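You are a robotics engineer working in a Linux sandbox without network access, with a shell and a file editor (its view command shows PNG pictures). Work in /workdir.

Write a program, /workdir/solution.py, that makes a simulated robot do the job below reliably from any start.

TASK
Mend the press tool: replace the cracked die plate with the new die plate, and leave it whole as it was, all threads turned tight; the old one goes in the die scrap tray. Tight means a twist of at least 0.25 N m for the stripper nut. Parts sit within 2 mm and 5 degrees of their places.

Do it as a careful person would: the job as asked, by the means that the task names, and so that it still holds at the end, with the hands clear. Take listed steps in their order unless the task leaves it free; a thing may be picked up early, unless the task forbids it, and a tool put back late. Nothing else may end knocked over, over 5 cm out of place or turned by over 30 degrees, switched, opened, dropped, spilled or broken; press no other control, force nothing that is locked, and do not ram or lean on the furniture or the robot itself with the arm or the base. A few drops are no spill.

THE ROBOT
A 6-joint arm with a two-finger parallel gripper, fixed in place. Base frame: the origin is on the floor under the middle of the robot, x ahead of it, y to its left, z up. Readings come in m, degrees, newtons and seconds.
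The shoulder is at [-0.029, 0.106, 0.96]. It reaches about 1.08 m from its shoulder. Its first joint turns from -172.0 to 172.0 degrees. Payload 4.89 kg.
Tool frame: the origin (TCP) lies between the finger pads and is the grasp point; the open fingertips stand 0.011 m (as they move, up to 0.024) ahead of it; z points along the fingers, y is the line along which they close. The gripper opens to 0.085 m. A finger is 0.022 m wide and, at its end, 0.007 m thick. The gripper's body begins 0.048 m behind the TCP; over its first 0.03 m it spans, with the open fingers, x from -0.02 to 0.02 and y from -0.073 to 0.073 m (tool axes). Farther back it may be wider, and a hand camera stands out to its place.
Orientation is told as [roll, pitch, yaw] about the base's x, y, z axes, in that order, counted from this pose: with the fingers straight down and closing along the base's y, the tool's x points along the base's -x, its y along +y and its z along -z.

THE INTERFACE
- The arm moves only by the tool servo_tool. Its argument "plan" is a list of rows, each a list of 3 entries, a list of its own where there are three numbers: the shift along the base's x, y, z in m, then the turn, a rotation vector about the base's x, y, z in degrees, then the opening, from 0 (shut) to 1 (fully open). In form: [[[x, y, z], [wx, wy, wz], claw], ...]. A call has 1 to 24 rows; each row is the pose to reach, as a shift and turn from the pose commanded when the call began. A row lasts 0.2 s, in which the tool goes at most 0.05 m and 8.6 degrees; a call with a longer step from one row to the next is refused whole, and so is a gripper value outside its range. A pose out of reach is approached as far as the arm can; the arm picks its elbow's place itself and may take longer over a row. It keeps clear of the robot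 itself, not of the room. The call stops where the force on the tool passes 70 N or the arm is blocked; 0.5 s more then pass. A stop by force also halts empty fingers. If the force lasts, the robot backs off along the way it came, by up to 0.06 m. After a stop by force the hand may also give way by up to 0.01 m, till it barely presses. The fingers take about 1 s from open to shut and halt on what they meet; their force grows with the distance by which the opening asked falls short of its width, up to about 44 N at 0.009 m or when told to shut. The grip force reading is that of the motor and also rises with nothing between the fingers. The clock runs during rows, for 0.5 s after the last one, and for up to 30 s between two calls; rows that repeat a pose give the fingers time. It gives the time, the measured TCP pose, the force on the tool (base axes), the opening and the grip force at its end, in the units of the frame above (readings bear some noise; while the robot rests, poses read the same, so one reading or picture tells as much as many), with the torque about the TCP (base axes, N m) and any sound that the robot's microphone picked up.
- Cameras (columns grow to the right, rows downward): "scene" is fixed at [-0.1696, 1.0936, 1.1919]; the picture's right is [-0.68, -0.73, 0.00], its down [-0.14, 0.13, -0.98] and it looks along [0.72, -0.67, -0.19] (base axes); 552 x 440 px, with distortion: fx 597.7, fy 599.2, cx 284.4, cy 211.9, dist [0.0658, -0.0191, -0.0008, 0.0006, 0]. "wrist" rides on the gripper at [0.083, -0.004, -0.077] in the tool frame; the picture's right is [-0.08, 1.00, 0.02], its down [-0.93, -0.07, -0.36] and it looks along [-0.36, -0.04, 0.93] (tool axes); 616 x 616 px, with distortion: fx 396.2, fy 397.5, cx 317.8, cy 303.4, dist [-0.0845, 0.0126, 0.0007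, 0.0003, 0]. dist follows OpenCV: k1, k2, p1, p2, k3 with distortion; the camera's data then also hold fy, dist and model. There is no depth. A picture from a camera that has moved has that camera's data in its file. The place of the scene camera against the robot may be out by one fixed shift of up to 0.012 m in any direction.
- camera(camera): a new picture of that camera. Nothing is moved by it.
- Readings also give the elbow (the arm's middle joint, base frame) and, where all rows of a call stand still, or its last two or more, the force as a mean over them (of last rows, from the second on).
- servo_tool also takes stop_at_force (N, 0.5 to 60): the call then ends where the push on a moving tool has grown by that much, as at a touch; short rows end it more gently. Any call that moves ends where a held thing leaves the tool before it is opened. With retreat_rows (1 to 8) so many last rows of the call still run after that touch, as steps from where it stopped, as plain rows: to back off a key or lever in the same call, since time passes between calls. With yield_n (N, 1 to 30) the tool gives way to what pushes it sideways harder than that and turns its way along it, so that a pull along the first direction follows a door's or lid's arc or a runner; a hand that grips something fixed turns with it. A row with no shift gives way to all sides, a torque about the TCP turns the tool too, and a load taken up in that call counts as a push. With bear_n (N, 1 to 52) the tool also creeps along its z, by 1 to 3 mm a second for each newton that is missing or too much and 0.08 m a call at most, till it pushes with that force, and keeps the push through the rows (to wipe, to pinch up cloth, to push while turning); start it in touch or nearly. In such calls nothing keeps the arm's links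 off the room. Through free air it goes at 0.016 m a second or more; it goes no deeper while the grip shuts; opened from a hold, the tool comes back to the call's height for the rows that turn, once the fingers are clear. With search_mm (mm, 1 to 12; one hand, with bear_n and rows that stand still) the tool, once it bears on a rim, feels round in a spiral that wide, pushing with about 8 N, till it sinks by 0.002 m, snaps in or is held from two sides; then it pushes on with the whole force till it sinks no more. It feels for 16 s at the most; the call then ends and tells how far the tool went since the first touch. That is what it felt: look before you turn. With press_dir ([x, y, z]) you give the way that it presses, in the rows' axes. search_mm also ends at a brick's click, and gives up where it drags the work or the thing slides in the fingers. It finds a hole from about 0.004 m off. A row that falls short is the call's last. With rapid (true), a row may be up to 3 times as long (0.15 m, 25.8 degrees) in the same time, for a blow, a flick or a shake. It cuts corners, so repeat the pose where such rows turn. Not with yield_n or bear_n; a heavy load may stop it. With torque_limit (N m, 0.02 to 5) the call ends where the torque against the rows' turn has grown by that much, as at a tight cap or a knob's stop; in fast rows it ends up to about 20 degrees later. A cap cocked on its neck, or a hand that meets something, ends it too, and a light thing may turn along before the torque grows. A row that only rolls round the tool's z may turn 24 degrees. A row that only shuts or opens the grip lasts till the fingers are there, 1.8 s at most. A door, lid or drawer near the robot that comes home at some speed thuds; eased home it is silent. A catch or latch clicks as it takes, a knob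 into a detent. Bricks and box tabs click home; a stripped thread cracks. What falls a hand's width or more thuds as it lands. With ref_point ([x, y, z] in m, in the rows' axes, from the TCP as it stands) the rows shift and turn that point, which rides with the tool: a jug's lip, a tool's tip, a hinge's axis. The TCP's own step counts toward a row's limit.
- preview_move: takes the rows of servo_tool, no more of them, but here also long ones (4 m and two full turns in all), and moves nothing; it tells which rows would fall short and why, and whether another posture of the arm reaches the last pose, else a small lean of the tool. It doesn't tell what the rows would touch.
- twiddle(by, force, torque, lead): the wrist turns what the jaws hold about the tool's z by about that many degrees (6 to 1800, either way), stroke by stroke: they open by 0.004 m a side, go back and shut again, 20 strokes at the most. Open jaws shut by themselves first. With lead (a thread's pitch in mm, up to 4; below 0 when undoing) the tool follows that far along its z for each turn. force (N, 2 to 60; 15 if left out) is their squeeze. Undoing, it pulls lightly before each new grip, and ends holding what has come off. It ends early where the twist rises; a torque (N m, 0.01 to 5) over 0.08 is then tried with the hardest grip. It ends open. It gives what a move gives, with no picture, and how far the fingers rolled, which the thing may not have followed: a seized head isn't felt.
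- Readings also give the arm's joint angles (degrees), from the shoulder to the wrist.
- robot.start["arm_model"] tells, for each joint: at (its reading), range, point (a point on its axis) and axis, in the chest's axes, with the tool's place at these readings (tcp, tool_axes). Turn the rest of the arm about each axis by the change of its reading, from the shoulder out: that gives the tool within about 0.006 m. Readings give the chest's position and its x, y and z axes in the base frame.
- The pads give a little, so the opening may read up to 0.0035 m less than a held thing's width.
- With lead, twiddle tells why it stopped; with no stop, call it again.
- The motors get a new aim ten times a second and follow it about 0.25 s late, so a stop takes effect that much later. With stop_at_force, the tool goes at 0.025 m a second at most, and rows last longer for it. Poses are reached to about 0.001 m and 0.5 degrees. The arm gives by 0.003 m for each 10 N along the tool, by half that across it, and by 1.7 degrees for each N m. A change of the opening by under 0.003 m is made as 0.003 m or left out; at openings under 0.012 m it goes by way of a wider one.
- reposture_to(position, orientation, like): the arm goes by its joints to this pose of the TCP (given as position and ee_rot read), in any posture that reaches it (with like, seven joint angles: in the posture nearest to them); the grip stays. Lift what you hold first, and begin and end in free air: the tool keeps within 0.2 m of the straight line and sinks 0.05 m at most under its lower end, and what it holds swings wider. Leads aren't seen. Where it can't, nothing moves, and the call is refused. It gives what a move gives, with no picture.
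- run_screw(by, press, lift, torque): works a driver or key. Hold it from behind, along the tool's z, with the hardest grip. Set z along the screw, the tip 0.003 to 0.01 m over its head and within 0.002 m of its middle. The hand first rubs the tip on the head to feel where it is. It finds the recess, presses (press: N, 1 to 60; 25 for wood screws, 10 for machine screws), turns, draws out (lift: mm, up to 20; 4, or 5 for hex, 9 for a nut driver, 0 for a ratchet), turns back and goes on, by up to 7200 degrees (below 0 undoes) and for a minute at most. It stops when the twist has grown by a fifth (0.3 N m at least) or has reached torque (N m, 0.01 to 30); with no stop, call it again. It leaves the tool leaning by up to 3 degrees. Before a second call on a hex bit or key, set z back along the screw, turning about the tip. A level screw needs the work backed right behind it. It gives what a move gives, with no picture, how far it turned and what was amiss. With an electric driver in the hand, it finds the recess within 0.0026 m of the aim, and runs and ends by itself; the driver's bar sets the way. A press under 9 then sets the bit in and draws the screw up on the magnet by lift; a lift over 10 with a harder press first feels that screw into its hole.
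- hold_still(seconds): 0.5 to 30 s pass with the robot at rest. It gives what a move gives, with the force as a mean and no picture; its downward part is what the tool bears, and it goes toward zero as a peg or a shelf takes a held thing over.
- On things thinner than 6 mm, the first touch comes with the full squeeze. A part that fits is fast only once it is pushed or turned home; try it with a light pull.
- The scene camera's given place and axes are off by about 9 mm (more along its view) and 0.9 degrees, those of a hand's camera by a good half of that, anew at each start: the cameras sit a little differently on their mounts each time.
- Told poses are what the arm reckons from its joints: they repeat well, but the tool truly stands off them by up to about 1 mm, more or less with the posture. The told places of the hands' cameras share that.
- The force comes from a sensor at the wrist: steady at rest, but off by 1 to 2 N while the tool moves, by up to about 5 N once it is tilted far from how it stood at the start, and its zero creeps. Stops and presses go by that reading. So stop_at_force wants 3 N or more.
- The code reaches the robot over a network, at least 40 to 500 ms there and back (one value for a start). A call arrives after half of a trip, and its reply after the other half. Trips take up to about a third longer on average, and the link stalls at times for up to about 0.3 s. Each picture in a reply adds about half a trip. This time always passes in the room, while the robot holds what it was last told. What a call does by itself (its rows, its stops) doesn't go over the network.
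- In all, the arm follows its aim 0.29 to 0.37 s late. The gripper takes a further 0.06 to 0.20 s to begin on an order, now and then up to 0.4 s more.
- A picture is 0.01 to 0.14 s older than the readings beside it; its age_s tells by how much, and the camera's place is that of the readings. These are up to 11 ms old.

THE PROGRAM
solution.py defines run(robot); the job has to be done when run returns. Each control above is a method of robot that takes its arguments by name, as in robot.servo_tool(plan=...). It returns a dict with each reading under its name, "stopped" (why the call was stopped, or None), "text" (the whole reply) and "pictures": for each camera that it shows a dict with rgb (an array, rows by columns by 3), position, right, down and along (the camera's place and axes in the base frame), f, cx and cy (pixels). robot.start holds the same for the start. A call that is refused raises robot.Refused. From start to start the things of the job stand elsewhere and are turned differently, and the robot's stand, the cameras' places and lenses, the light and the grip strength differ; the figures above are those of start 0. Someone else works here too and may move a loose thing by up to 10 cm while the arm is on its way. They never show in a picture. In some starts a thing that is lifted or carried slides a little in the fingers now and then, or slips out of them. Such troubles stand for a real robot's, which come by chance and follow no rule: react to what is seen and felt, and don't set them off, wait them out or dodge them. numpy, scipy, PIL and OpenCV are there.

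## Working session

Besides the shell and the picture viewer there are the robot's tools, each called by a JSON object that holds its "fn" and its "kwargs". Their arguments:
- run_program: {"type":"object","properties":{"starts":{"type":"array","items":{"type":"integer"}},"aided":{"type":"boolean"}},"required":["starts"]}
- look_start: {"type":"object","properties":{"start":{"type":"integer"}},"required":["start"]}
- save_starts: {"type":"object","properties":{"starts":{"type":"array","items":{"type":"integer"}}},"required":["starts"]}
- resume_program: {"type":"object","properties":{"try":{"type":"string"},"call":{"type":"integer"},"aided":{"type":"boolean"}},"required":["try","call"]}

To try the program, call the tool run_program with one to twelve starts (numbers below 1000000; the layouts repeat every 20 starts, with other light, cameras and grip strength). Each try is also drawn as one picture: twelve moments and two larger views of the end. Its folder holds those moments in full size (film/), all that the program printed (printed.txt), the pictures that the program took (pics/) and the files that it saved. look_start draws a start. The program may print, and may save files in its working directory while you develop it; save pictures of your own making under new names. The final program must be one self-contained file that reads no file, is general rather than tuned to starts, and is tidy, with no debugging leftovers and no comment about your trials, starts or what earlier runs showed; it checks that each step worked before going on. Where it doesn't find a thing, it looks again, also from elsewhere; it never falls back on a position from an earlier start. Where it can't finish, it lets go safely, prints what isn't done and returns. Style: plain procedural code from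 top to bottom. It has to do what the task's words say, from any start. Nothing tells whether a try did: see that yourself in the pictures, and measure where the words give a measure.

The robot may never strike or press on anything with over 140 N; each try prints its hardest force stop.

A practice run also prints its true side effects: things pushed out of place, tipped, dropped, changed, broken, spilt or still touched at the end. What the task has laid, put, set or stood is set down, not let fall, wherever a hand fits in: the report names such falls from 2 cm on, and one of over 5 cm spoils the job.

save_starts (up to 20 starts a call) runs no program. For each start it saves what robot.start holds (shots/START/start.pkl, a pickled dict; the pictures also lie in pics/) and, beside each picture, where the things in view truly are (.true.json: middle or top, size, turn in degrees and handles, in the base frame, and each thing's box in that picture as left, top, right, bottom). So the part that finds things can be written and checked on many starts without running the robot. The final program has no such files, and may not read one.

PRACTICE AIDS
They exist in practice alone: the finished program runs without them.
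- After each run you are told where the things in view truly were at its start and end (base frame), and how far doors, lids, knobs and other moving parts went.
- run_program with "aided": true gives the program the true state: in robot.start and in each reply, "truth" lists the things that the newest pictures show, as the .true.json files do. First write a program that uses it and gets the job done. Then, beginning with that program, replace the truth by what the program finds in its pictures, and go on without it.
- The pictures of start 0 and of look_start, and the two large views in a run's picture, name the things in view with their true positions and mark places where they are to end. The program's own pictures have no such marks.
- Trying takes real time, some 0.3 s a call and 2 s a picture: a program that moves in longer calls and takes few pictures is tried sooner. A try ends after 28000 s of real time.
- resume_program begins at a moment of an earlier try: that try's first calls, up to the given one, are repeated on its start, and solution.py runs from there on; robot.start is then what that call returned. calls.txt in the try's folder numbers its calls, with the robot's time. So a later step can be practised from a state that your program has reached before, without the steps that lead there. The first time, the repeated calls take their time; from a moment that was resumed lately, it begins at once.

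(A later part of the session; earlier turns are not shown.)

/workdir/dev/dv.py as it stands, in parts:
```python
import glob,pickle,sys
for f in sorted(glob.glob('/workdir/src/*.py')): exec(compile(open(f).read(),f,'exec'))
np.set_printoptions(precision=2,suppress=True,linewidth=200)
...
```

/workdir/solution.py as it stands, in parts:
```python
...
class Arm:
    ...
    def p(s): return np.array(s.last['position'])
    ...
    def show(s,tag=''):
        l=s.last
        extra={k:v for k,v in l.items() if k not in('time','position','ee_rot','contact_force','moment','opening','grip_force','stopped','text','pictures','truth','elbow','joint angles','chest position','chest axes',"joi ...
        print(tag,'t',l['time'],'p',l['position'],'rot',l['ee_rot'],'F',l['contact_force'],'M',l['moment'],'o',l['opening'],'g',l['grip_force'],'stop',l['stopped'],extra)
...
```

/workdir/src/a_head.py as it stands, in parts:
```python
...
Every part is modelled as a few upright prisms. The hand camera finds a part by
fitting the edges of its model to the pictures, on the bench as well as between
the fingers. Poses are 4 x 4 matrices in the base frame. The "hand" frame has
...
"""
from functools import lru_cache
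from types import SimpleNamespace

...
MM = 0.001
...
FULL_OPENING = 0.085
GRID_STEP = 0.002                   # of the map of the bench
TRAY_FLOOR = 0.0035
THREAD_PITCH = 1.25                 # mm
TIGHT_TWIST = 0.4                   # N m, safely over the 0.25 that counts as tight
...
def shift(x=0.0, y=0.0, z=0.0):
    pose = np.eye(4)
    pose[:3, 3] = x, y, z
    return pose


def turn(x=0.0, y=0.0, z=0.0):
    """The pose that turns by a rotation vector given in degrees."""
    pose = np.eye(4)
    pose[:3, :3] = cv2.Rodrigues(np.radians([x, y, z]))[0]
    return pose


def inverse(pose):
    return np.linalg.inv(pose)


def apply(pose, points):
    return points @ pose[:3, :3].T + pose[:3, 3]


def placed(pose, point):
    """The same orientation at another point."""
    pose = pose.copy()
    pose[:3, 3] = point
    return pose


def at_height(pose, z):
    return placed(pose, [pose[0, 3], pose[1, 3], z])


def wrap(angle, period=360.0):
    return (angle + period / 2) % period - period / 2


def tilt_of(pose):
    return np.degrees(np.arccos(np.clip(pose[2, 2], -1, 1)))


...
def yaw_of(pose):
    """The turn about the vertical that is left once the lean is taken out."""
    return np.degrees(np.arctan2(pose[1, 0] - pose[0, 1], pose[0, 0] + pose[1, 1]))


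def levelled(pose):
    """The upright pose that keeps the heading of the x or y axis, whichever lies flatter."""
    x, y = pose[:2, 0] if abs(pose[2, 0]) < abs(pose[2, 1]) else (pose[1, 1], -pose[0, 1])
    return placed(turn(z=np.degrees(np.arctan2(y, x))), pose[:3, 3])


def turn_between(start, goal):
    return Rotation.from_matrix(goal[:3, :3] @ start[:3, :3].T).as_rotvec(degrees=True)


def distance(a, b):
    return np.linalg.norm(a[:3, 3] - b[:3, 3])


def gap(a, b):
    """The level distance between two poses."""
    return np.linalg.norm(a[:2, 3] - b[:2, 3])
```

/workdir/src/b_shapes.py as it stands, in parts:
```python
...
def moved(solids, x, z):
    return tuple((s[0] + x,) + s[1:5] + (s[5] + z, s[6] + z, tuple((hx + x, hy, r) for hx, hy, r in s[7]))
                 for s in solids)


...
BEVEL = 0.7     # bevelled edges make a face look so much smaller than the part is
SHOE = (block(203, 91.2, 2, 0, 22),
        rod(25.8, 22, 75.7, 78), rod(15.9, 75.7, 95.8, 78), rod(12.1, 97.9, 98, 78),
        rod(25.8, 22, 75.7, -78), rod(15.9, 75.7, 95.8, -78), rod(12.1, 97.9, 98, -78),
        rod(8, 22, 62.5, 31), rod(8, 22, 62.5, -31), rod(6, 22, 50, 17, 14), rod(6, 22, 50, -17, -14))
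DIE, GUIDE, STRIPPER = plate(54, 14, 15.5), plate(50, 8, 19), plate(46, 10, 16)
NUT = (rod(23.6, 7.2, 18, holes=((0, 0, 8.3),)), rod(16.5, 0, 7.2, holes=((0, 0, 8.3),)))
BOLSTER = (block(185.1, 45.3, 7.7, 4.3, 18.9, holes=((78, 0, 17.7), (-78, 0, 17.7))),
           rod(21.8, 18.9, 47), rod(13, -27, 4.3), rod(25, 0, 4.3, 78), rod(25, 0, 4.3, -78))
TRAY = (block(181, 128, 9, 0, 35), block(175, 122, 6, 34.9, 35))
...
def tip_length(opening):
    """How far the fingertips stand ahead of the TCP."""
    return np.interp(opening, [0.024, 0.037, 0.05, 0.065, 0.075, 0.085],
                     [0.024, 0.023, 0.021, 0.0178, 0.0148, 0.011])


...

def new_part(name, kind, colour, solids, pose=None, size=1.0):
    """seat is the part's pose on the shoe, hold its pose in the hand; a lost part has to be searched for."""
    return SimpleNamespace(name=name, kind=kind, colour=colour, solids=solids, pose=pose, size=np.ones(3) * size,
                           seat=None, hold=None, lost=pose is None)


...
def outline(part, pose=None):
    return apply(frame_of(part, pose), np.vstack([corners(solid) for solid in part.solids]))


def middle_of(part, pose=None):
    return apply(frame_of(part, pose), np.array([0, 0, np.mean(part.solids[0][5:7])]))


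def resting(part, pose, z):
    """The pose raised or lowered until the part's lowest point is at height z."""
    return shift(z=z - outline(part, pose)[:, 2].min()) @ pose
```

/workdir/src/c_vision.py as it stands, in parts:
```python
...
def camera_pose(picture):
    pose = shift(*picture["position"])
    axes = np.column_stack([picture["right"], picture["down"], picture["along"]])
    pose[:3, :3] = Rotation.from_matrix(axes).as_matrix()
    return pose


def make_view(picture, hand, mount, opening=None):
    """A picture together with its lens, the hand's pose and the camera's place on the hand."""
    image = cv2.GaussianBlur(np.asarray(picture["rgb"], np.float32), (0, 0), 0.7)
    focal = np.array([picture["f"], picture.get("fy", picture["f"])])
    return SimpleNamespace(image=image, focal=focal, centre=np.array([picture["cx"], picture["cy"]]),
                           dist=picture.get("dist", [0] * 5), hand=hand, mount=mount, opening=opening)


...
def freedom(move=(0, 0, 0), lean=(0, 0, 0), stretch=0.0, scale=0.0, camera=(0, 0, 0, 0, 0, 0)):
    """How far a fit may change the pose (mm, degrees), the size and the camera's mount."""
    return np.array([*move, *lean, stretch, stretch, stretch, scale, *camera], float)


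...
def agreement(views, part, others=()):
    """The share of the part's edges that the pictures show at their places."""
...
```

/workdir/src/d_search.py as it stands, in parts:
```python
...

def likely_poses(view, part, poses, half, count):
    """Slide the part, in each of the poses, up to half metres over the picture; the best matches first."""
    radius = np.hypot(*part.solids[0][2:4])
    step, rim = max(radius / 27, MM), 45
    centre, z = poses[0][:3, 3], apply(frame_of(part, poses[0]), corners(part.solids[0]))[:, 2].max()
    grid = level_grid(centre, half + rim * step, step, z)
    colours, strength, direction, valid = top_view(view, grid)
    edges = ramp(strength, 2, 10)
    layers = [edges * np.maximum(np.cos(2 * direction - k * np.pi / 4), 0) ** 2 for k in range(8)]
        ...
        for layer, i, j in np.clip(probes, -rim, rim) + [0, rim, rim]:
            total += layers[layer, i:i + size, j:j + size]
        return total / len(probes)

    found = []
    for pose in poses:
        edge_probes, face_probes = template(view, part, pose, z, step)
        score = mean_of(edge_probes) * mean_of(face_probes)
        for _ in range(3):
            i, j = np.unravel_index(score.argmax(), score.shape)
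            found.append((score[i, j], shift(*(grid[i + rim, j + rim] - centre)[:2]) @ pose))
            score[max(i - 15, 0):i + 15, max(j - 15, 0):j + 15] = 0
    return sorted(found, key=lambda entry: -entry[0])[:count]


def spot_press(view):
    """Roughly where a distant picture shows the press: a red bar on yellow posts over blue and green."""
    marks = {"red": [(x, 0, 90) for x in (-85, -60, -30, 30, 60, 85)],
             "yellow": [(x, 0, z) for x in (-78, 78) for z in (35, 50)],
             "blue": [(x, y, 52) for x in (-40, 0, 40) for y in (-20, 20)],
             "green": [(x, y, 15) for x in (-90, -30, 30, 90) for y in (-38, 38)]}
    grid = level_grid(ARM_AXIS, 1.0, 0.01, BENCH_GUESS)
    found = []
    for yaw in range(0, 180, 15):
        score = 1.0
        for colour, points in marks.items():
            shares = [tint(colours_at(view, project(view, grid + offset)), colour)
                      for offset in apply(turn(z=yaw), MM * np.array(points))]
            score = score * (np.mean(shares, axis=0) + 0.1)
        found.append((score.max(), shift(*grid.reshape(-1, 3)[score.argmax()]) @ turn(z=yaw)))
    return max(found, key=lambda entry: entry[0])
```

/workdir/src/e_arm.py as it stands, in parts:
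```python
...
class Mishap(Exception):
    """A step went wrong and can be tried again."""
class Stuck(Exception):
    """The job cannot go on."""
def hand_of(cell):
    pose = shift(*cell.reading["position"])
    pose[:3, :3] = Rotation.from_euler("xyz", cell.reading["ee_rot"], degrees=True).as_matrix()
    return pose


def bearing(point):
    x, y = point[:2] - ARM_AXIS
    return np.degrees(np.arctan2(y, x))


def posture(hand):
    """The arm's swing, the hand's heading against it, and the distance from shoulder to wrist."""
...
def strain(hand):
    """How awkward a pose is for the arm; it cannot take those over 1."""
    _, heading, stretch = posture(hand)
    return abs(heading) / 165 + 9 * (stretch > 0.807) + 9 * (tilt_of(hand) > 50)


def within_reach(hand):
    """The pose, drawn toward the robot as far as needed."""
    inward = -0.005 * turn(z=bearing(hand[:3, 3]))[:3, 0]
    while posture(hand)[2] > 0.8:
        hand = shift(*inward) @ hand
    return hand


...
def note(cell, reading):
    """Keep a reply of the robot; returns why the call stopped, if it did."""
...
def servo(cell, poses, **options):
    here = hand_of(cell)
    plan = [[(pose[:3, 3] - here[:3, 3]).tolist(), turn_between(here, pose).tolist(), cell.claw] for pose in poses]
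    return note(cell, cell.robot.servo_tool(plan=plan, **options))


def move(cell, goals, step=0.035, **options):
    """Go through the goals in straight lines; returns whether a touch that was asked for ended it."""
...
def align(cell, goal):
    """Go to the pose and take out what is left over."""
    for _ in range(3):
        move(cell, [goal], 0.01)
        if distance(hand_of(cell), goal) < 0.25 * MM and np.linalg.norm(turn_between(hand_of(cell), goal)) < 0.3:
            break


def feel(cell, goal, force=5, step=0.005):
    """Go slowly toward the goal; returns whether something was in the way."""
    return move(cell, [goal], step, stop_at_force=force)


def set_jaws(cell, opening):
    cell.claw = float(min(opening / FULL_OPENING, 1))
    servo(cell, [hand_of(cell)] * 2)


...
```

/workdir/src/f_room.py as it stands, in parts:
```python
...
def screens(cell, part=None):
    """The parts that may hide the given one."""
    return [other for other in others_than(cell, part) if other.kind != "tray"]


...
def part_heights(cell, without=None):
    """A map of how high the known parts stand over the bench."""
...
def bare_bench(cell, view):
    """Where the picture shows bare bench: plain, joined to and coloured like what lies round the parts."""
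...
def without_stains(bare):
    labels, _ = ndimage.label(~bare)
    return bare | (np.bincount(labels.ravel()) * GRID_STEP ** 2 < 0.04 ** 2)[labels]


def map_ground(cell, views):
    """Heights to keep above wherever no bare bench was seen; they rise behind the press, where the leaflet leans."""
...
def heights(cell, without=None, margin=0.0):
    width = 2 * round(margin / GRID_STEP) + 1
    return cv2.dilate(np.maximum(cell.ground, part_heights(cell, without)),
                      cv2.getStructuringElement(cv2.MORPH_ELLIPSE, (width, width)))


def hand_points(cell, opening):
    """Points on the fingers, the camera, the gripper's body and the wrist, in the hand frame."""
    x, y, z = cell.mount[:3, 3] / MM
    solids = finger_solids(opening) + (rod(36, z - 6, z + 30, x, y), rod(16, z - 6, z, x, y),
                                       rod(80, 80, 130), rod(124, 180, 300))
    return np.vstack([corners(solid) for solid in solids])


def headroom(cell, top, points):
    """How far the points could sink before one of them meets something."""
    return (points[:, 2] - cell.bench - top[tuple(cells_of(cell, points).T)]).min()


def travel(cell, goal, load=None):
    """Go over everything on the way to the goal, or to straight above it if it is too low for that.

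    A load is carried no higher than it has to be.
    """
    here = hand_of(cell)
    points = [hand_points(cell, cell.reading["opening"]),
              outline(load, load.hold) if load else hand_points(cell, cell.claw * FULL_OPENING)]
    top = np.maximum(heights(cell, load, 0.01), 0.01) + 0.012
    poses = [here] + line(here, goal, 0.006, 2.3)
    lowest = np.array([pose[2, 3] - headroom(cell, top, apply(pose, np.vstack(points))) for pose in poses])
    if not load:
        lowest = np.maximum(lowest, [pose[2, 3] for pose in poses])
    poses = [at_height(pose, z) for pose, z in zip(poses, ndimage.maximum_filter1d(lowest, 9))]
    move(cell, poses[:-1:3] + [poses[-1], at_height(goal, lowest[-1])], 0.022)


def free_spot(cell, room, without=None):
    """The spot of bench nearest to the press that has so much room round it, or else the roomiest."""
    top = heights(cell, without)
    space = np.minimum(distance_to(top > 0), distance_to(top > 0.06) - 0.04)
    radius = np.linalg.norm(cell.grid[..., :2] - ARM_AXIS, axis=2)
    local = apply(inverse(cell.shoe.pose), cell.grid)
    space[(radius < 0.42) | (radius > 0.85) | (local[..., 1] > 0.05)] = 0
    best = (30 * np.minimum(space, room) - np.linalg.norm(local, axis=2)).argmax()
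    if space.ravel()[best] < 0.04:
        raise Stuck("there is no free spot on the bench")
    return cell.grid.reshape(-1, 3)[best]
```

View /workdir/dev/m.png

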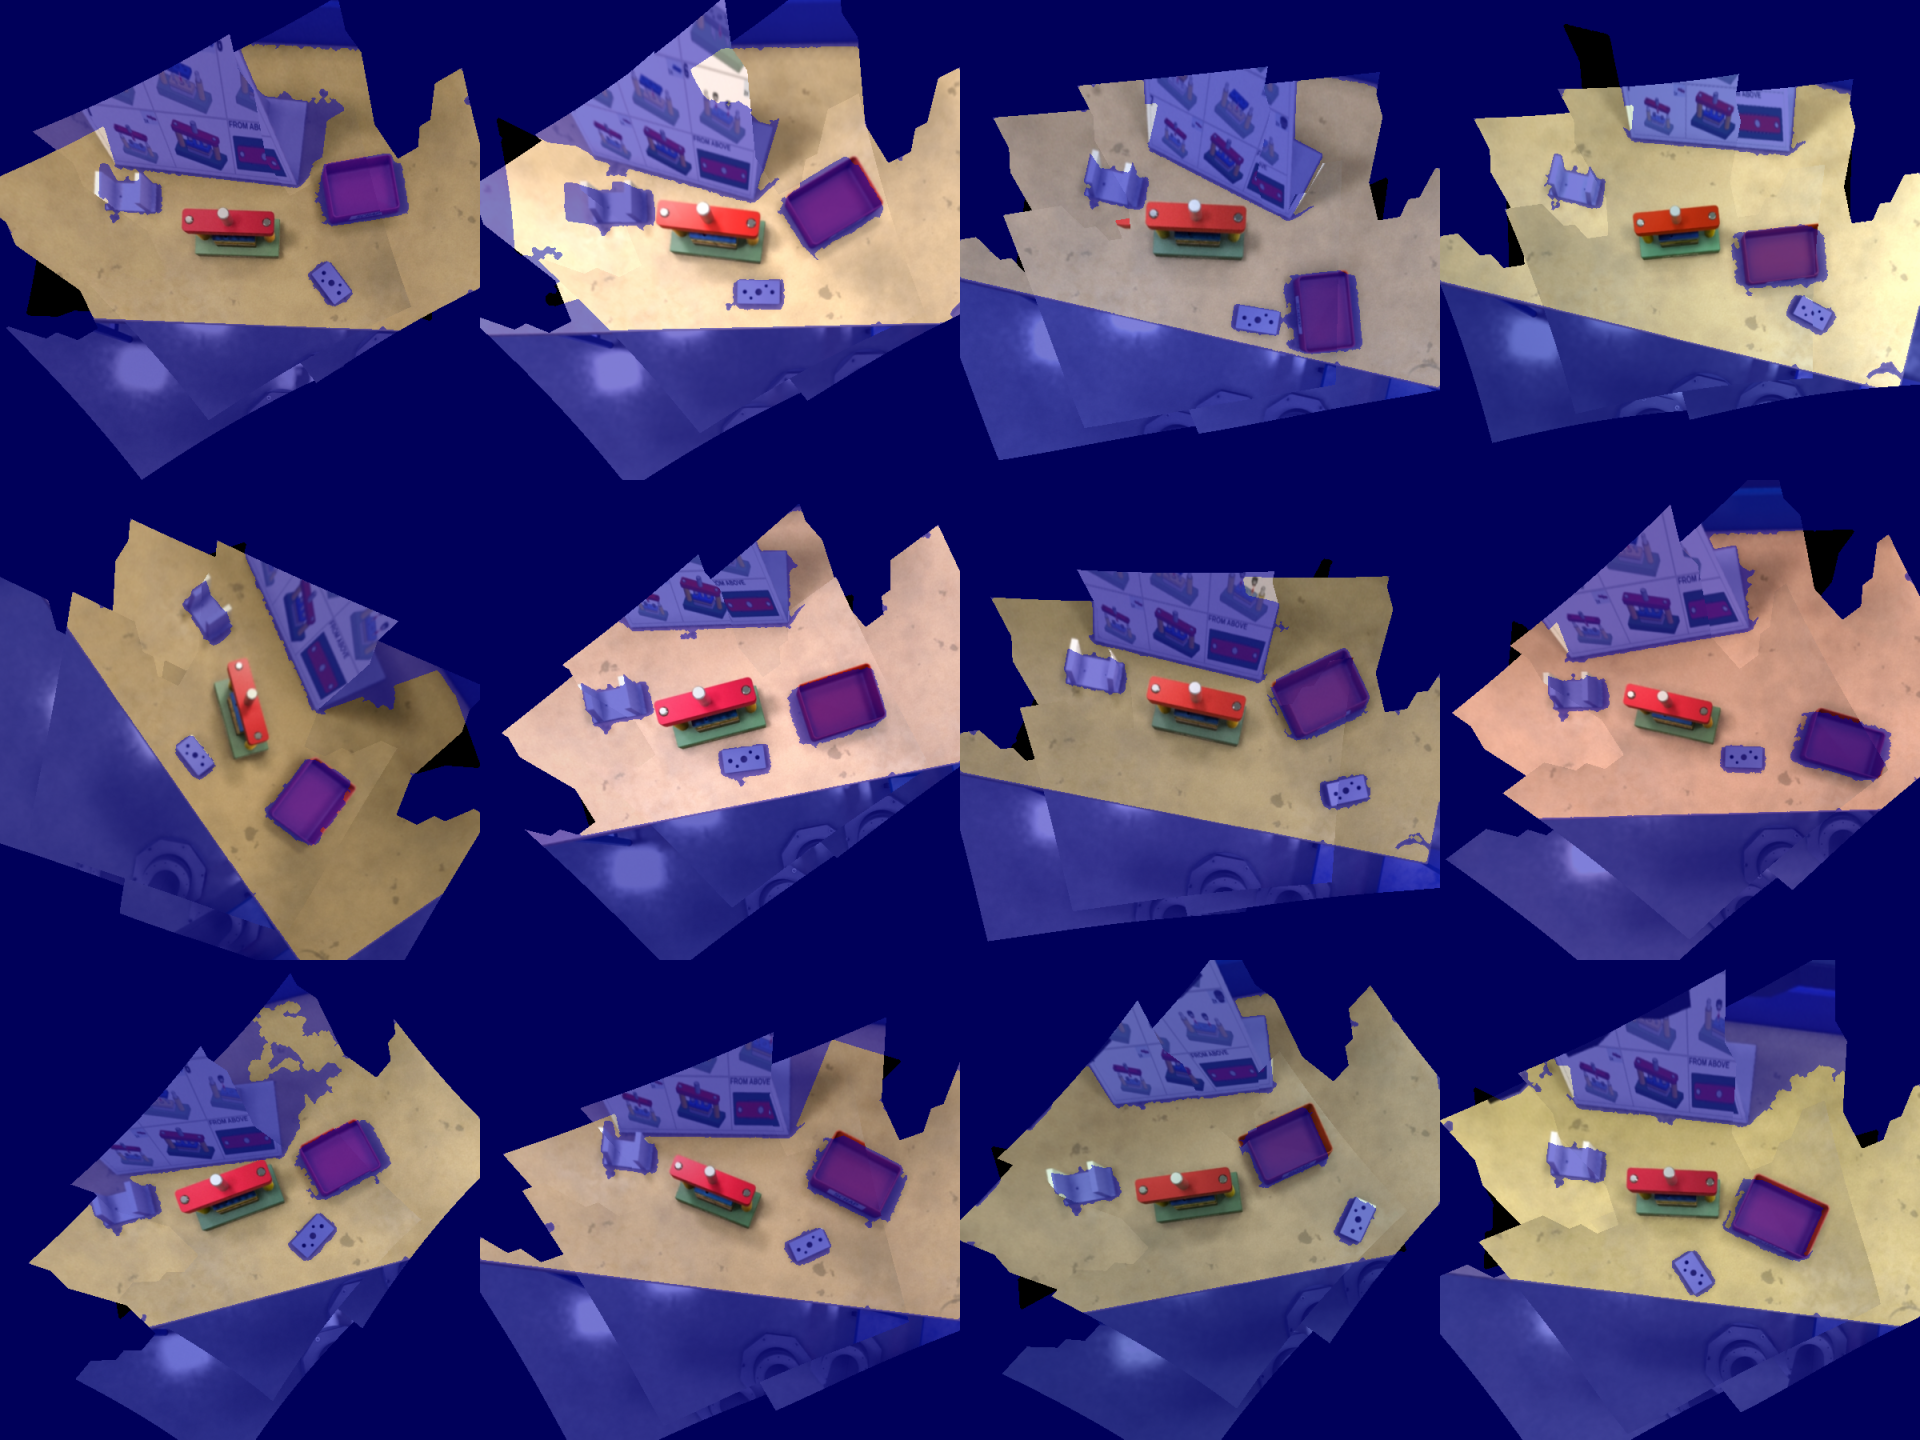

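```bash
cd /workdir && cat > src/g_find.py <<'E'
# ---------------------------------------------------------------- finding the parts

GOOD_FIT = 0.55
LOOK_HEIGHT, SURVEY_HEIGHT = 0.17, 0.34
SLIDING = freedom((8, 8, 0), (0, 0, 6))
TUMBLING = freedom((8, 8, 12), (12, 12, 6))
FREEDOM = {"shoe": SLIDING, "tray": freedom((12, 12, 0), (0, 0, 6), stretch=0.04),
           "plate": TUMBLING, "bolster": TUMBLING, "nut": freedom((5, 5, 8), (12, 12, 0))}
# How a part may lie once it has fallen, as (roll, pitch), and on what level (mm over the bench).
FALLEN = {"plate": [(roll + face, pitch) for face in (0, 180) for roll, pitch in
                    ((0, 0), (20, 0), (40, 0), (0, 18), (0, 36))] + [(0, 90), (90, 0)],
          "nut": [(0, 0), (0, 30), (0, 68), (0, 90), (0, 180)],
          "bolster": [(0, 0), (30, 0), (62, 0), (90, 0), (0, 20), (40, 20), (-40, 20)]}
LEVELS = (0, 22, 50)


def look_at(cell, pose, height):
    """A picture from over the pose, with the hand along its x axis."""
    hand = at_height(levelled(pose), cell.bench + height)
    hand = within_reach(min(hand, hand @ turn(z=180), key=lambda option: abs(posture(option)[1])))
    if distance(hand_of(cell), hand) > 0.004 or np.linalg.norm(turn_between(hand_of(cell), hand)) > 3:
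        travel(cell, hand)
    return look(cell)


def overlook(cell, point, height=SURVEY_HEIGHT):
    """A picture from high up with the point about in its middle."""
    return look_at(cell, placed(turn(z=bearing(point)), point) @ shift(x=-0.22 * height), height)


def top_of(part):
    return middle_of(part) + [0, 0, part.size[2] * np.ptp(part.solids[0][5:7]) / 2]


def search(cell, view, part, centre, half, fallen=False):
    """Look for the part within half metres of the centre; returns whether it was found."""
    others, trials = screens(cell, part), []
    loose = [other for other in others if other.kind == part.kind and not on_posts(cell, other)]
    attitudes = FALLEN[part.kind] if fallen else [(0, 0), (180, 0)][:1 + (part.kind == "plate")]
    for level in LEVELS if fallen else (0,):
        poses = []
        for roll, pitch in attitudes:
            pose = resting(part, turn(y=pitch) @ turn(x=roll), cell.bench + level * MM)
            span = 360 if roll % 180 or pitch % 180 else 1 if part.kind == "nut" else 180
            poses += [shift(*centre[:2]) @ turn(z=yaw) @ pose for yaw in range(0, span, 15 if part.kind == "nut" else 6)]
        tried = []
        for pose in likely_poses(view, part, poses, half):
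            crowded = sum(gap(pose, earlier) < 0.02 for earlier in tried) >= (10 if fallen else 4)
            if len(tried) < 20 and not crowded and all(gap(pose, other.pose) > 0.015 for other in loose):
                tried.append(pose)
        for pose in tried:
            trial = new_part(part.name, part.kind, part.colour, part.solids, pose, part.size)
            quality = fit([view], trial, FREEDOM[part.kind], others, (12, 8, 5, 3, 2, 2)[2 * (part.kind == "nut"):])
            sunk = outline(trial)[:, 2].min() < cell.bench - 0.012
            if not sunk and all(np.linalg.norm(top_of(trial) - top_of(other)) > 0.005 for other in others):
                trials.append((quality, trial))
    quality, best = max(trials, key=lambda entry: entry[0], default=(0, None))
    if quality > GOOD_FIT:
        if part.pose is not None and best.pose[:3, 0] @ part.pose[:3, 0] < 0:
            best.pose = best.pose @ turn(z=180)
        part.pose, part.size = best.pose, best.size
    return quality > GOOD_FIT


def confirm(cell, view, part):
    """Check a find from a second place, and settle how the part lies from both pictures."""
    aside = 0.04 * turn(z=bearing(part.pose[:3, 3]))[:3, 0]
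    views = [view, look_at(cell, shift(*-aside) @ part.pose, 0.11 if part.kind == "nut" else LOOK_HEIGHT)]
    others = screens(cell, part)
    fit(views, part, FREEDOM[part.kind], others, (14, 10, 6, 4, 3, 2, 2))
    if tilt_of(part.pose) < (12 if part.kind == "nut" else 3):
        part.pose = levelled(part.pose)
        if part.kind != "bolster" and abs(part.pose[2, 3] - cell.bench) < 2.5 * MM:
            part.pose = at_height(part.pose, cell.bench)
        fit(views[1:], part, SLIDING, others)
    elif part.kind == "nut":
        part.pose = part.pose @ turn(z=np.degrees(np.arctan2(part.pose[2, 1], part.pose[2, 0])))
    part.lost = agreement(views[1:], part, others) < GOOD_FIT
    return not part.lost


def follow(cell, view, part):
    """Check that the part is about where it should be, and correct its pose."""
    pose = part.pose
    if not part.lost and fit([view], part, SLIDING, screens(cell, part)) > GOOD_FIT:
        return True
    part.pose = pose
    return False


def seat_of(cell, part):
    return cell.shoe.pose @ part.seat


def on_posts(cell, part):
    """Whether the part sits, at any height, on the studs or pillars that it belongs on."""
    return part.seat is not None and gap(part.pose, seat_of(cell, part)) < 3 * MM and tilt_of(part.pose) < 10


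def locate_press(cell):
    """Find the shoe; what sits on it goes along."""
    riders = [part for part in cell.parts if on_posts(cell, part)]
    before = cell.shoe.pose
    locate(cell, cell.shoe)
    for part in riders:
        part.pose = cell.shoe.pose @ inverse(before) @ part.pose


def locate(cell, part):
    """Find the part as it lies now, looking ever farther from where it last was."""
    if on_posts(cell, part):
        locate_press(cell)
    else:
        look_at(cell, part.pose, LOOK_HEIGHT)
    if follow(cell, look(cell), part):
        return
    last = part.pose[:3, 3].copy()
    facing = placed(turn(z=bearing(last)), last)
    places = [(0, 0, None), (0, 0, SURVEY_HEIGHT), (0, 0.1, 0.22), (0, -0.1, 0.22), (0.07, 0, 0.22), (-0.1, 0, 0.22),
              (-0.05, 0.22, SURVEY_HEIGHT), (-0.05, -0.22, SURVEY_HEIGHT)]
    for x, y, height in places:
        centre = apply(facing, np.array([x, y, 0]))
        view = overlook(cell, centre, height) if height else look(cell)
        fallen = part.kind in FALLEN and (part.lost or height is not None)
        if search(cell, view, part, centre, 0.8 * (height or LOOK_HEIGHT), fallen) and confirm(cell, view, part):
            return
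    raise Stuck(f"the {part.name} is not to be found")


E
cat > src/h_setup.py <<'E'
# ---------------------------------------------------------------- getting to know the bench

# The press tool from the shoe up: name, kind, colour, shape, and its seat's x and z in mm.
STACK = (("cracked die plate", "plate", "metal", DIE, 0, 22),
         ("guide plate", "plate", "metal", GUIDE, 0, 36),
         ("stripper plate", "plate", "blue", STRIPPER, 0, 44),
         ("left nut", "nut", "black", NUT, -31, 54),
         ("right nut", "nut", "black", NUT, 31, 54),
         ("punch bolster", "bolster", "red", BOLSTER, 0, 76))
PRESS = sum((moved(solids, x * MM, z * MM) for *_, solids, x, z in reversed(STACK)), ()) + SHOE


def press_in(view, centre):
    """The whole press tool, of a size yet unknown, if the picture shows it."""
    trials = []
    for scale in (0.94, 1.0, 1.06):
        press = new_part("press tool", "shoe", "red", PRESS, size=scale)
        poses = [shift(*centre) @ turn(z=yaw) for yaw in range(0, 180, 5)]
        for pose in likely_poses(view, press, poses, 0.3)[:6]:
            trial = new_part("press tool", "shoe", "red", PRESS, pose, scale)
            free = freedom((20, 20, 15), (0, 0, 6), scale=0.03)
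            trials.append((fit([view], trial, free, reaches=(12, 8, 8, 5, 3, 2, 2)), trial))
    quality, press = max(trials, key=lambda entry: entry[0], default=(0, None))
    return press if quality > GOOD_FIT else None


def find_press(cell):
    """Spot the press with the scene camera and find it from above with the hand's."""
    picture = cell.robot.start["pictures"]["scene"]
    for x, y in ((0, 0), (-0.06, 0), (0, -0.1), (0, 0.1), (-0.05, -0.25), (-0.05, 0.25)):
        spot = spot_press(make_view(picture, np.eye(4), camera_pose(picture)))
        facing = placed(turn(z=bearing(spot)), spot) @ shift(x, y)
        move(cell, [within_reach(facing @ shift(-0.09, 0, SURVEY_HEIGHT))])
        press = press_in(look(cell), facing[:3, 3])
        if press:
            if press.pose[:2, 1] @ facing[:2, 0] < 0:
                press.pose = press.pose @ turn(z=180)    # its y axis is to point away from the robot
            return press
        picture = cell.robot.camera(camera="scene")["pictures"]["scene"]
    raise Stuck("the press tool is not to be found")


def calibrate(cell, press):
    """See the press from all round, which gives its pose and size and the camera's true place on the hand."""
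    views = [look(cell)]
    free = freedom((10, 10, 15), (0, 0, 3), scale=0.04, camera=(4, 4, 8, 0.7, 0.7, 0.7))
    for back, height, yaw in ((0.04, 0.26, 90), (0, 0.19, 180), (0, 0.18, 90), (0, 0.18, 0)):
        hand = within_reach(press.pose @ shift(0, -back, height) @ turn(z=90))
        heading = posture(hand)[1]
        move(cell, [hand @ turn(z=np.clip(yaw - 90, -160 - heading, 160 - heading))])
        views.append(look(cell))
        for reaches in ((24, 16, 10, 6, 4, 3, 2, 2), (36, 24, 16, 10, 6, 4, 3, 2, 2)):
            fit(views, press, free, reaches=reaches)
            if agreement(views[-1:], press) > GOOD_FIT:
                break
        cell.mount = views[0].mount
    if agreement(views, press) < GOOD_FIT:
        raise Stuck("the pictures of the press tool don't agree")
    return views


def touch_bench(cell, press, views):
    """Feel the bench's height, which the pictures give only against the camera's."""
    spot = free_spot(cell, 0.06)
    hand = placed(turn(z=bearing(spot)), spot) @ shift(z=tip_length(0))
    set_jaws(cell, 0)
    travel(cell, shift(z=0.035) @ hand)
    if not feel(cell, shift(z=-0.025) @ hand, 4, 0.003):
        raise Stuck("the bench is not where the pictures show it")
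    move(cell, [shift(z=0.004) @ hand_of(cell)])
    unloaded = cell.reading["mean force"][2]
    feel(cell, shift(z=-0.008) @ hand_of(cell), 3.5, 0.0006)
    servo(cell, [hand_of(cell)] * 2)
    error = hand_of(cell)[2, 3] - hand[2, 3]
    trace("touch", error * 1000, cell.reading["mean force"][2] - unloaded)
    cell.bench += error
    cell.mount, press.pose = shift(z=error) @ cell.mount, shift(z=error) @ press.pose
    for view in views:
        view.mount = cell.mount
    withdraw(cell)


def survey(cell, parts, views):
    """Look over the bench, to the right of the press first, until the parts are found."""
    for x, y in ((0.26, -0.04), (0.05, -0.12), (0.4, -0.1), (-0.25, -0.06), (0.25, -0.22), (0.3, 0.08), (-0.4, -0.1)):
        if any(part.lost for part in parts):
            centre = apply(cell.shoe.pose, np.array([x, y, 0]))
            views.append(overlook(cell, centre))
            map_ground(cell, views)
            for part in parts:
                if part.lost and search(cell, views[-1], part, centre, 0.36):
                    confirm(cell, views[-1], part)
    for part in parts:
        if part.lost:
            raise Stuck(f"the {part.name} is not to be found")
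    map_ground(cell, views)


def get_to_know(cell):
    """Find everything; returns the parts of the stack, the new die plate and the tray."""
    cell.shoe = press = find_press(cell)
    views = calibrate(cell, press)
    cell.parts, cell.bench = [press], press.pose[2, 3]
    map_ground(cell, views)
    touch_bench(cell, press, views)

    scale = press.size[0]
    cell.shoe = new_part("die shoe", "shoe", "green", SHOE, press.pose, scale)
    stack = []
    for name, kind, colour, solids, x, z in STACK:
        seat = shift(x * MM * scale, 0, z * MM * scale)
        stack.append(new_part(name, kind, colour, solids, press.pose @ seat, scale, seat))
    new_die = new_part("new die plate", "plate", "metal", DIE, None, scale, stack[0].seat)
    cell.tray = new_part("scrap tray", "tray", "red", TRAY)
    cell.parts = [cell.shoe, cell.tray, new_die] + stack
    survey(cell, [cell.tray, new_die], views)
    return stack, new_die


E
cat > src/i_handle.py <<'E'
# ---------------------------------------------------------------- handling

def grips(part):
    """Ways to hold the part: how poor the hold is, the part's pose in the hand, and its width there."""
    scale, (_, _, _, half_width, _, bottom, top, _) = part.size[0], part.solids[0]
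    middle, width, pitches = (bottom + top) / 2, 2 * half_width + BEVEL * MM, range(-180, 180, 15)
    # Each handle: its height, its width, how far the tips reach past it, and the spins, pitches and slides it allows.
    handles = {"plate": [(middle, width, middle * scale - 1.5 * MM, (0, 180), pitches, (0, -15, 15, -30, 30))],
               "nut": [(middle, width, 6.5 * MM, range(0, 360, 30), pitches, (0,))],
               "bolster": [(middle, width, 14 * MM, (0, 180), (0, -15, 15, -30, 30), (0, -20, 20)),
                           (35 * MM, 22 * MM, 7 * MM, (90, 270), range(-60, 61, 15), (0,))]}
    for rank, (height, width, depth, spins, pitches, slides) in enumerate(handles[part.kind]):
        for spin, pitch, slide, lift in product(spins, pitches, slides, (0, 1.5, 3, 5)):
            tipped = turn(z=spin) @ turn(y=pitch)
            corner = 11 * MM * abs(tipped[2, 0])
            tips = shift(slide * MM, 0, height * scale + np.sign(round(tipped[2, 2], 3)) * (corner - depth))
            hand = tips @ tipped @ shift(z=tip_length(width * scale) + lift * MM)
            yield 3 * rank + abs(slide) / 15 + lift / 2 + 0.4 * bool(spin % 180), inverse(hand), width * scale


def best_grip(cell, part, goals):
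    """The soundest grip that has room and from which the part is easiest to put at one of the goals."""
    options = []
    for poorness, hold, width in grips(part):
        hand = part.pose @ inverse(hold)
        if strain(hand) < 1:
            later = min(tilt_of(end) / 10 + min(strain(end), 2) for end in np.array(goals) @ inverse(hold))
            options.append((poorness + strain(hand) + later, hand, hold, width))
    top = heights(cell, part)
    for slack in (0.5 * MM, -3 * MM):
        for _, hand, hold, width in sorted(options, key=lambda option: option[0]):
            if hand_room(cell, top, hand, width) > slack:
                return hand, hold, width
    raise Stuck(f"the fingers have no room at the {part.name}")


def best_goal(cell, part, goals, lean=50):
    """The goal that is easiest with the part held as it is, if the hand has room at any."""
    top, here, options = heights(cell, part), hand_of(cell), []
    for goal in goals:
        hand = goal @ inverse(part.hold)
        if strain(hand) < 1 and tilt_of(hand) < lean and hand_room(cell, top, hand, cell.reading["opening"]) > -3 * MM:
            options.append((strain(hand) + abs(posture(hand)[1] - posture(here)[1]) / 120, goal))
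    return min(options, key=lambda option: option[0], default=(0, None))[1]


def way_out(hand):
    """The direction nearest to up along which open fingers pass what is between them."""
    up = np.array([0, 0, 1]) - hand[2, 1] * hand[:3, 1]
    return up / np.linalg.norm(up)


def withdraw(cell):
    """Take the empty hand up out of the way and open it."""
    hand = shift(*0.03 * way_out(hand_of(cell))) @ hand_of(cell)
    move(cell, [hand, within_reach(at_height(hand, max(hand[2, 3], cell.bench + 0.16)))], 0.02)
    set_jaws(cell, FULL_OPENING)


def release(cell):
    set_jaws(cell, cell.reading["opening"] + JAW_PLAY)
    cell.loaded = False


def post_top(cell, part):
    """The height at which the part is clear of its studs or pillars."""
    return cell.bench + part.size[2] * (PILLAR_TOP if part.kind == "bolster" else STUD_TOP) * MM


def turn_nut(cell, nut, direction, torque):
    """Twiddle the nut for a while; returns why that stopped. Open jaws are then centred on the stud again."""
    stopped = note(cell, cell.robot.twiddle(by=1800 * direction, force=30, torque=torque,
                                            lead=THREAD_PITCH * direction))
    cell.loaded = "still held" in stopped
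    cell.claw = 0.0 if cell.loaded else cell.reading["opening"] / FULL_OPENING
    if "hold nothing" in stopped:
        raise Mishap("it is not between the fingers")
    if not cell.loaded:
        hand = hand_of(cell)
        align(cell, placed(levelled(hand), [*nut.pose[:2, 3], hand[2, 3]]))
    return stopped


def unscrew(cell, nut):
    for _ in range(6):
        turn_nut(cell, nut, -1, 1.5)
        if cell.loaded:
            return
    raise Mishap("it does not come off its stud")


def screw_on(cell, nut):
    for _ in range(6):
        if "torque asked" in turn_nut(cell, nut, 1, TIGHT_TWIST):
            return
    raise Mishap("it does not come tight")


def pick(cell, part, goals):
    """Take the part from where it was just seen and lift it free."""
    hand, part.hold, width = best_grip(cell, part, goals)
    set_jaws(cell, width + JAW_PLAY)
    travel(cell, shift(*0.03 * way_out(hand)) @ hand)
    above = shift(*0.03 * way_out(hand)) @ hand
    align(cell, at_height(above, hand_of(cell)[2, 3]))
    if move(cell, [above, hand], 0.005, stop_at_force=6):
        raise Mishap("the fingers met something on the way")
    align(cell, hand)
    if part.kind == "nut" and on_posts(cell, part):
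        unscrew(cell, part)
    else:
        set_jaws(cell, 0)
    if not -4 * MM < cell.reading["opening"] - width < 2 * MM:
        raise Mishap("the fingers did not shut on it")
    rise = max(post_top(cell, part) - part.pose[2, 3], 0) * on_posts(cell, part) + 0.005
    if feel(cell, shift(z=rise) @ hand_of(cell), 25):
        raise Mishap("it sticks")
    cell.loaded = True


def check_hold(cell, part):
    """See how the part sits between the fingers now: it may have slid."""
    view, trials = look(cell), []
    free = freedom((5, 0.4, 5), (0.5, 3, 0.5))
    for drop, pitch in product((0, 0.004, 0.008), (0, -12, 12)):
        pads = shift(z=-0.016)
        part.pose = view.hand @ pads @ turn(y=pitch) @ inverse(pads) @ shift(z=-drop) @ part.hold
        trials.append((fit([view], part, free, reaches=(14, 10, 6, 4, 3, 2)), part.pose))
        if trials[-1][0] > 0.7:
            break
    quality, part.pose = max(trials, key=lambda entry: entry[0])
    trace("hold", part.name, quality, (inverse(view.hand) @ part.pose)[:3, 3] * 1000 - part.hold[:3, 3] * 1000, turn_between(part.hold, inverse(view.hand) @ part.pose))
    if quality > 0.4:
        part.hold = inverse(view.hand) @ part.pose


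def lower(cell, part, goal, force):
    """Let the held part straight down onto the goal until it bears; returns how far above it that is."""
    hand = goal @ inverse(part.hold)
    align(cell, at_height(hand, hand_of(cell)[2, 3]))
    if not feel(cell, shift(z=-0.01) @ hand, force, 0.0025):
        raise Mishap("nothing bears it where it was to rest")
    return hand_of(cell)[2, 3] - hand[2, 3]


def set_down(cell, part, goal):
    travel(cell, goal @ inverse(part.hold), part)
    check_hold(cell, part)
    if lower(cell, part, goal, 7 if part.kind == "bolster" else 4) > 0.008:
        raise Mishap("something is in the way")
    release(cell)
    part.pose = goal


def fit_on_press(cell, part, goal):
    """Thread the held part onto its studs or pillars and bring it home."""
    travel(cell, goal @ inverse(part.hold), part)
    check_hold(cell, part)
    before = cell.shoe.pose
    follow(cell, look(cell), cell.shoe)
    trace("shoe moved", (inverse(before) @ cell.shoe.pose)[:3, 3] * 1000, turn_between(before, cell.shoe.pose), agreement([look(cell)], cell.shoe, screens(cell, cell.shoe)))
    goal = cell.shoe.pose @ inverse(before) @ goal
    if tilt_of(part.hold) > 12:
        raise Mishap("it has tipped in the fingers")
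    short = lower(cell, part, goal, 5 if part.kind == "nut" else 8)
    trace("short", part.name, short * 1000)
    part.pose = goal
    if part.kind == "nut":
        screw_on(cell, part)
        return
    for _ in range(3):
        if short > 2.5 * MM:
            height = hand_of(cell)[2, 3]
            servo(cell, [hand_of(cell)] * 3, bear_n=10, search_mm=3)
            feel(cell, at_height(hand_of(cell), height - short - 0.005), 8, 0.0025)
            short += hand_of(cell)[2, 3] - height
    if short > 2.5 * MM:
        raise Mishap("it does not go down onto its seat")
    release(cell)


def resting_places(cell, part, spot=None, tilts=(0,)):
    """Poses in which the part can wait: the bolster, whose punch sticks out below, across the tray's rim."""
    if part.kind == "bolster":
        rim = cell.tray.size[2] * TRAY[0][6] - part.size[2] * BOLSTER[0][5]
        return [cell.tray.pose @ shift(z=rim) @ turn(z=yaw) for yaw in (90, -90)]
    if spot is None:
        spot = free_spot(cell, 0.07 if tilt_of(part.hold) < 20 else 0.13, part)
    poses = [turn(z=yaw_of(cell.shoe.pose) + yaw) @ turn(y=tilt) for tilt in tilts for yaw in range(0, 360, 30)]
    return [resting(part, shift(*spot - middle_of(part, pose)) @ pose, cell.bench) for pose in poses]


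def put_aside(cell, part):
    """Set the held part down as nearly right way up as this grip allows, to be taken anew."""
    for tilts in ((0,), (68, -68) if part.kind == "nut" else (0,), (90, -90), (180,)):
        goal = best_goal(cell, part, resting_places(cell, part, tilts=tilts))
        if goal is not None:
            set_down(cell, part, goal)
            part.lost = tilts != (0,)
            return
    raise Mishap("there is nowhere to put it")


def let_go(cell, part):
    """End up with an empty hand in free air, whatever happened."""
    if cell.loaded:
        try:
            feel(cell, at_height(hand_of(cell), hand_of(cell)[2, 3] + 0.03), 25)
            put_aside(cell, part)
        except (Mishap, Stuck):
            pass
    if cell.claw == 0 and cell.reading["opening"] > 0.005:
        with suppress(Mishap):
            feel(cell, at_height(hand_of(cell), cell.bench + 0.015), 6)
        release(cell)
    cell.loaded, part.lost = False, True
    withdraw(cell)


E
cat > src/j_job.py <<'E'
# ---------------------------------------------------------------- the job

def clear_spot(cell, part):
    """A free spot on the bench, checked with a fresh picture."""
    room = 0.055 if part.kind == "nut" else 0.075
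    for _ in range(4):
        spot = free_spot(cell, room, part)
        view = overlook(cell, spot, 0.2)
        inside = np.linalg.norm(cell.grid[..., :2] - spot[:2], axis=2) < 0.04
        if without_stains(bare_bench(cell, view) | (part_heights(cell) > 0))[inside].all():
            return spot
        for other in cell.parts:
            if other is not cell.shoe and not on_posts(cell, other):
                locate(cell, other)
        if not part_heights(cell, part)[inside].any():
            cell.ground[inside] = 0.02
    raise Stuck("there is no free spot on the bench")


def goals_at(cell, part, place):
    """The poses that the part may take at the place: "press", "tray" or "aside"."""
    if place == "press":
        seat = seat_of(cell, part)
        return [seat, seat @ turn(z=180)] if part.kind == "nut" or part.solids is DIE else [seat]
    if place == "aside" and part.kind != "bolster":
        return resting_places(cell, part, clear_spot(cell, part))
    locate(cell, cell.tray)
    if place == "aside":
        return resting_places(cell, part)
    return [resting(part, cell.tray.pose @ turn(z=yaw) @ turn(y=face), cell.bench + TRAY_FLOOR)
            for yaw in (0, 180) for face in (0, 180)]


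def bring(cell, part, place):
    """Move the part to the place and see that it is there; what goes wrong is tried again."""
    for _ in range(9):
        try:
            goals = goals_at(cell, part, place)
            locate(cell, part)
            pick(cell, part, goals)
            goal = best_goal(cell, part, goals, 10 if place == "press" else 50)
            if goal is None:
                put_aside(cell, part)
            elif place == "press":
                fit_on_press(cell, part, goal)
            else:
                set_down(cell, part, goal)
            withdraw(cell)
            locate(cell, part)
            if goal is not None and distance(part.pose, goal) < (0.003 if place == "press" else 0.015):
                return
        except Mishap as mishap:
            print(f"The {part.name}: {mishap}.")
            let_go(cell, part)
            locate(cell, part)
    raise Stuck(f"the {part.name} went wrong too often")


def run(robot):
    cell = SimpleNamespace(robot=robot, reading=robot.start, claw=1.0, loaded=False, view=None)
    cell.told_mount = cell.mount = inverse(hand_of(cell)) @ camera_pose(robot.start["pictures"]["wrist"])
    steps = None
    try:
        (cracked, *upper), new_die = get_to_know(cell)
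        steps = [(part, "aside") for part in upper[::-1] + [cracked]]
        steps += [(part, "press") for part in [new_die] + upper] + [(cracked, "tray")]
        while steps:
            bring(cell, *steps[0])
            steps.pop(0)
        print("The press tool is mended and the cracked die plate is in the scrap tray.")
    except (Stuck, Mishap, robot.Refused) as trouble:
        left = "; ".join(f"{part.name} to {place}" for part, place in steps) if steps else "the whole job"
        print(f"Stopped: {trouble}. Not done: {left}.")
E
python - <<'E'
import re
def sub(f,a,b):
    s=open('/workdir/src/'+f).read(); assert a in s,(f,a); open('/workdir/src/'+f,'w').write(s.replace(a,b))
sub('a_head.py','from functools import lru_cache\n','from contextlib import suppress\nfrom functools import lru_cache\nfrom itertools import product\n')
sub('a_head.py','GRID_STEP =','JAW_PLAY = 0.016                    # how much wider than a part the jaws open round it\nGRID_STEP =')
sub('b_shapes.py','pose=None, size=1.0):','pose=None, size=1.0, seat=None):')
sub('b_shapes.py','seat=None, hold=None','seat=seat, hold=None')
sub('b_shapes.py','SHOE = (','STUD_TOP, PILLAR_TOP = 63, 98\nSHOE = (')
sub('d_search.py','def likely_poses(view, part, poses, half, count):','def likely_poses(view, part, poses, half):')
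sub('d_search.py','''        for _ in range(3):
            i, j = np.unravel_index(score.argmax(), score.shape)
''','''        for _ in range(5):
            i, j = np.unravel_index(score.argmax(), score.shape)
            if score[i, j] < 0.3:
                break
''')
sub('d_search.py','return sorted(found, key=lambda entry: -entry[0])[:count]','return [pose for _, pose in sorted(found, key=lambda entry: -entry[0])]')
sub('d_search.py','''shift(*grid.reshape(-1, 3)[score.argmax()]) @ turn(z=yaw)))
    return max(found, key=lambda entry: entry[0])''','''grid.reshape(-1, 3)[score.argmax()]))
    return max(found, key=lambda entry: entry[0])[1]''')
sub('f_room.py','def travel(','''def hand_room(cell, top, hand, width):
    """The hand's headroom with the jaws both shut on that width and open round it."""
    return min(headroom(cell, top, apply(hand, hand_points(cell, width + play))) for play in (0, JAW_PLAY))


def travel(''')
sub('g_find.py','return part.seat is not None and gap(','return part.seat is not None and part.pose is not None and gap(')
E
cat > dev/wrap.py <<'E'


# ================= practice wrapper
import pickle as _pk, time as _tm, traceback as _tb
_L = open('log.txt', 'w'); _S = {'n': 0, 't': 0, 'truth': {}, 'cell': None, 'calls': 0}
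np.set_printoptions(precision=2, suppress=True, linewidth=200)
def trace(*a):
    print('[%d|%.0f]' % (_S['calls'], _S['t']), *[round(float(x), 3) if isinstance(x, (float, np.floating)) else x for x in a], file=_L, flush=True)
def _P(p): return 'None' if p is None else '%s y%.1f t%.1f' % (p[:3, 3] * 1000, yaw_of(p), tilt_of(p))
class _Robot:
    def __init__(s, r): s.r = r; s.start = r.start; s.Refused = r.Refused
    def __getattr__(s, n):
        def f(**k):
            if n == 'servo_tool' and _S.get('fault'):
                r = _S['fault'](s, k)
                if r: return r
            r = getattr(s.r, n)(**k); _S['calls'] += 1
            if n == 'camera':
                t = r.get('truth', []); _S['truth'] = t['things'] if isinstance(t, dict) else t
            else:
                _S['t'] = r['time']
                if r['stopped'] or r.get('heard') or n != 'servo_tool' or 'bear_n' in k or np.linalg.norm(r['contact_force']) > 9:
                    trace('  *', n, {a: b for a, b in k.items() if a != 'plan'}, r['position'], r['ee_rot'], 'F', r['contact_force'], 'M', r['moment'], 'o', r['opening'], (r['stopped'] or '')[:90], r.get('heard', ''), r.get('fingers rolled', ''), r['text'][-300:] if 'bear_n' in k else '')
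            return r
        return f
def _wrap(name, show):
    g = globals()[name]
    def f(*a, **k):
        t0 = _tm.process_time(); r = g(*a, **k); s = show(r, *a, **k)
        if s is not None: trace(name, *s, '(%.1fs)' % (_tm.process_time() - t0))
        return r
    globals()[name] = f
_look = look
def look(cell):
    new = cell.view is None; v = _look(cell); _S['cell'] = cell
    if new:
        _S['n'] += 1; v.n = _S['n']
        d = dict(vars(v)); d['image'] = cv2.imencode('.png', np.clip(v.image + .5, 0, 255).astype(np.uint8))[1]
        c = {k: x for k, x in vars(cell).items() if k not in ('robot', 'view', 'grid', 'ground')}
        c['reading'] = {k: x for k, x in cell.reading.items() if k != 'pictures'}
        _pk.dump(dict(view=d, cell=c, truth=_S['truth']), open('v%03d.pkl' % v.n, 'wb'))
    return v
_wrap('follow', lambda r, cell, v, p: ('v%d' % v.n, p.name, r, agreement([v], p, screens(cell, p)), _P(p.pose)))
_wrap('search', lambda r, cell, v, p, *a: ('v%d' % v.n, p.name, a[2:], r, r and agreement([v], p, screens(cell, p)), _P(p.pose)))
_wrap('confirm', lambda r, cell, v, p: ('v%d' % cell.view.n, p.name, r, agreement([cell.view], p, screens(cell, p)), _P(p.pose), p.size))
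_wrap('calibrate', lambda r, cell, p: ([round(agreement([v], p), 2) for v in r], _P(p.pose), p.size[0], (cell.mount - cell.told_mount)[:3, 3] * 1000))
_wrap('best_grip', lambda r, cell, p, g: (p.name, _P(r[0]), 'hold', _P(r[1])))
_wrap('pick', lambda r, cell, p, g: (p.name, cell.reading['opening'], cell.reading['grip_force']))
_wrap('lower', lambda r, cell, p, g, f: (p.name, r * 1000))
_wrap('bring', lambda r, cell, p, place: ('=========== done', p.name, place))
#FAULT
_run = run
def run(robot):
    try: _run(_Robot(robot))
    except Exception: print(_tb.format_exc()[-1200:])
    trace('end', _tm.process_time()); _L.close()
E
cat > dev/build.py <<'E'
import glob,sys,re
s=''.join(open(f).read() for f in sorted(glob.glob('/workdir/src/*.py')))
if len(sys.argv)>1 and sys.argv[1]=='final':
    s=re.sub(r'(?m)^ *trace\(.*\n','',s)
else:
    w=open('/workdir/dev/wrap.py').read()
    if len(sys.argv)>1: w=w.replace('#FAULT',open(sys.argv[1]).read())
    s+=w
open('/workdir/solution.py','w').write(s); compile(s,'s','exec'); print(len(s.splitlines()),'lines')
E
python dev/build.py; python -m pyflakes solution.py 2>&1 | head
```

```text
1326 lines
python3.13: No module named pyflakes
```

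{"fn": "run_program", "kwargs": {"starts": [2], "aided": true}}

```text
start 2: the program ran to its end; ended at 34 s after 14 calls; force stops 0; side effects: none; picture: runs/007_start2/film.png
truly, at the start (base frame, m): new die plate middle [0.67, 0.284, 0.746], turned 89.0 degrees; strip guide plate middle [0.802, 0.381, 0.781], turned -97.0 degrees; stripper plate middle [0.802, 0.381, 0.791], turned -97.0 degrees; stop collar middle [0.812, 0.465, 0.791], turned -97.0 degrees; stop collar middle [0.792, 0.298, 0.791], turned -97.0 degrees; punch bolster middle [0.802, 0.381, 0.832], turned -97.0 degrees; stripper nut middle [0.806, 0.414, 0.806], turned -97.0 degrees; stripper nut middle [0.798, 0.348, 0.806], turned -97.0 degrees; cracked die plate middle [0.802, 0.381, 0.769], turned -97.0 degrees; die scrap tray top [0.88, 0.107, 0.742], turned -59.0 degrees
truly, at the end (base frame, m): new die plate middle [0.67, 0.284, 0.746], turned 89.0 degrees; strip guide plate middle [0.802, 0.381, 0.781], turned -97.0 degrees; stripper plate middle [0.802, 0.381, 0.791], turned -97.0 degrees; stop collar middle [0.812, 0.465, 0.791], turned -97.0 degrees; stop collar middle [0.792, 0.298, 0.791], turned -97.0 degrees; punch bolster middle [0.802, 0.381, 0.832], turned -97.0 degrees; stripper nut middle [0.806, 0.414, 0.806], turned -97.0 degrees; stripper nut middle [0.798, 0.348, 0.806], turned -97.0 degrees; cracked die plate middle [0.802, 0.381, 0.769], turned -97.0 degrees; die scrap tray top [0.88, 0.107, 0.742], turned -59.0 degrees; die shoe middle [0.802, 0.381, 0.791], turned -97.0 degrees; leaflet middle [1.045, 0.469, 0.868], turned -106.0 degrees; die scrap tray middle [0.88, 0.107, 0.755], turned -59.0 degrees
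Traceback (most recent call last):
  File "solution.py", line 1324, in run
    try: _run(_Robot(robot))
         ~~~~^^^^^^^^^^^^^^^
  File "solution.py", line 1261, in run
    (cracked, *upper), new_die = get_to_know(cell)
                                 ~~~~~~~~~~~^^^^^^
  File "solution.py", line 964, in get_to_know
    touch_bench(cell, press, views)
    ~~~~~~~~~~~^^^^^^^^^^^^^^^^^^^^
  File "solution.py", line 930, in touch_bench
    unloaded = cell.reading["mean force"][2]
               ~~~~~~~~~~~~^^^^^^^^^^^^^^
KeyError: 'mean force'
```

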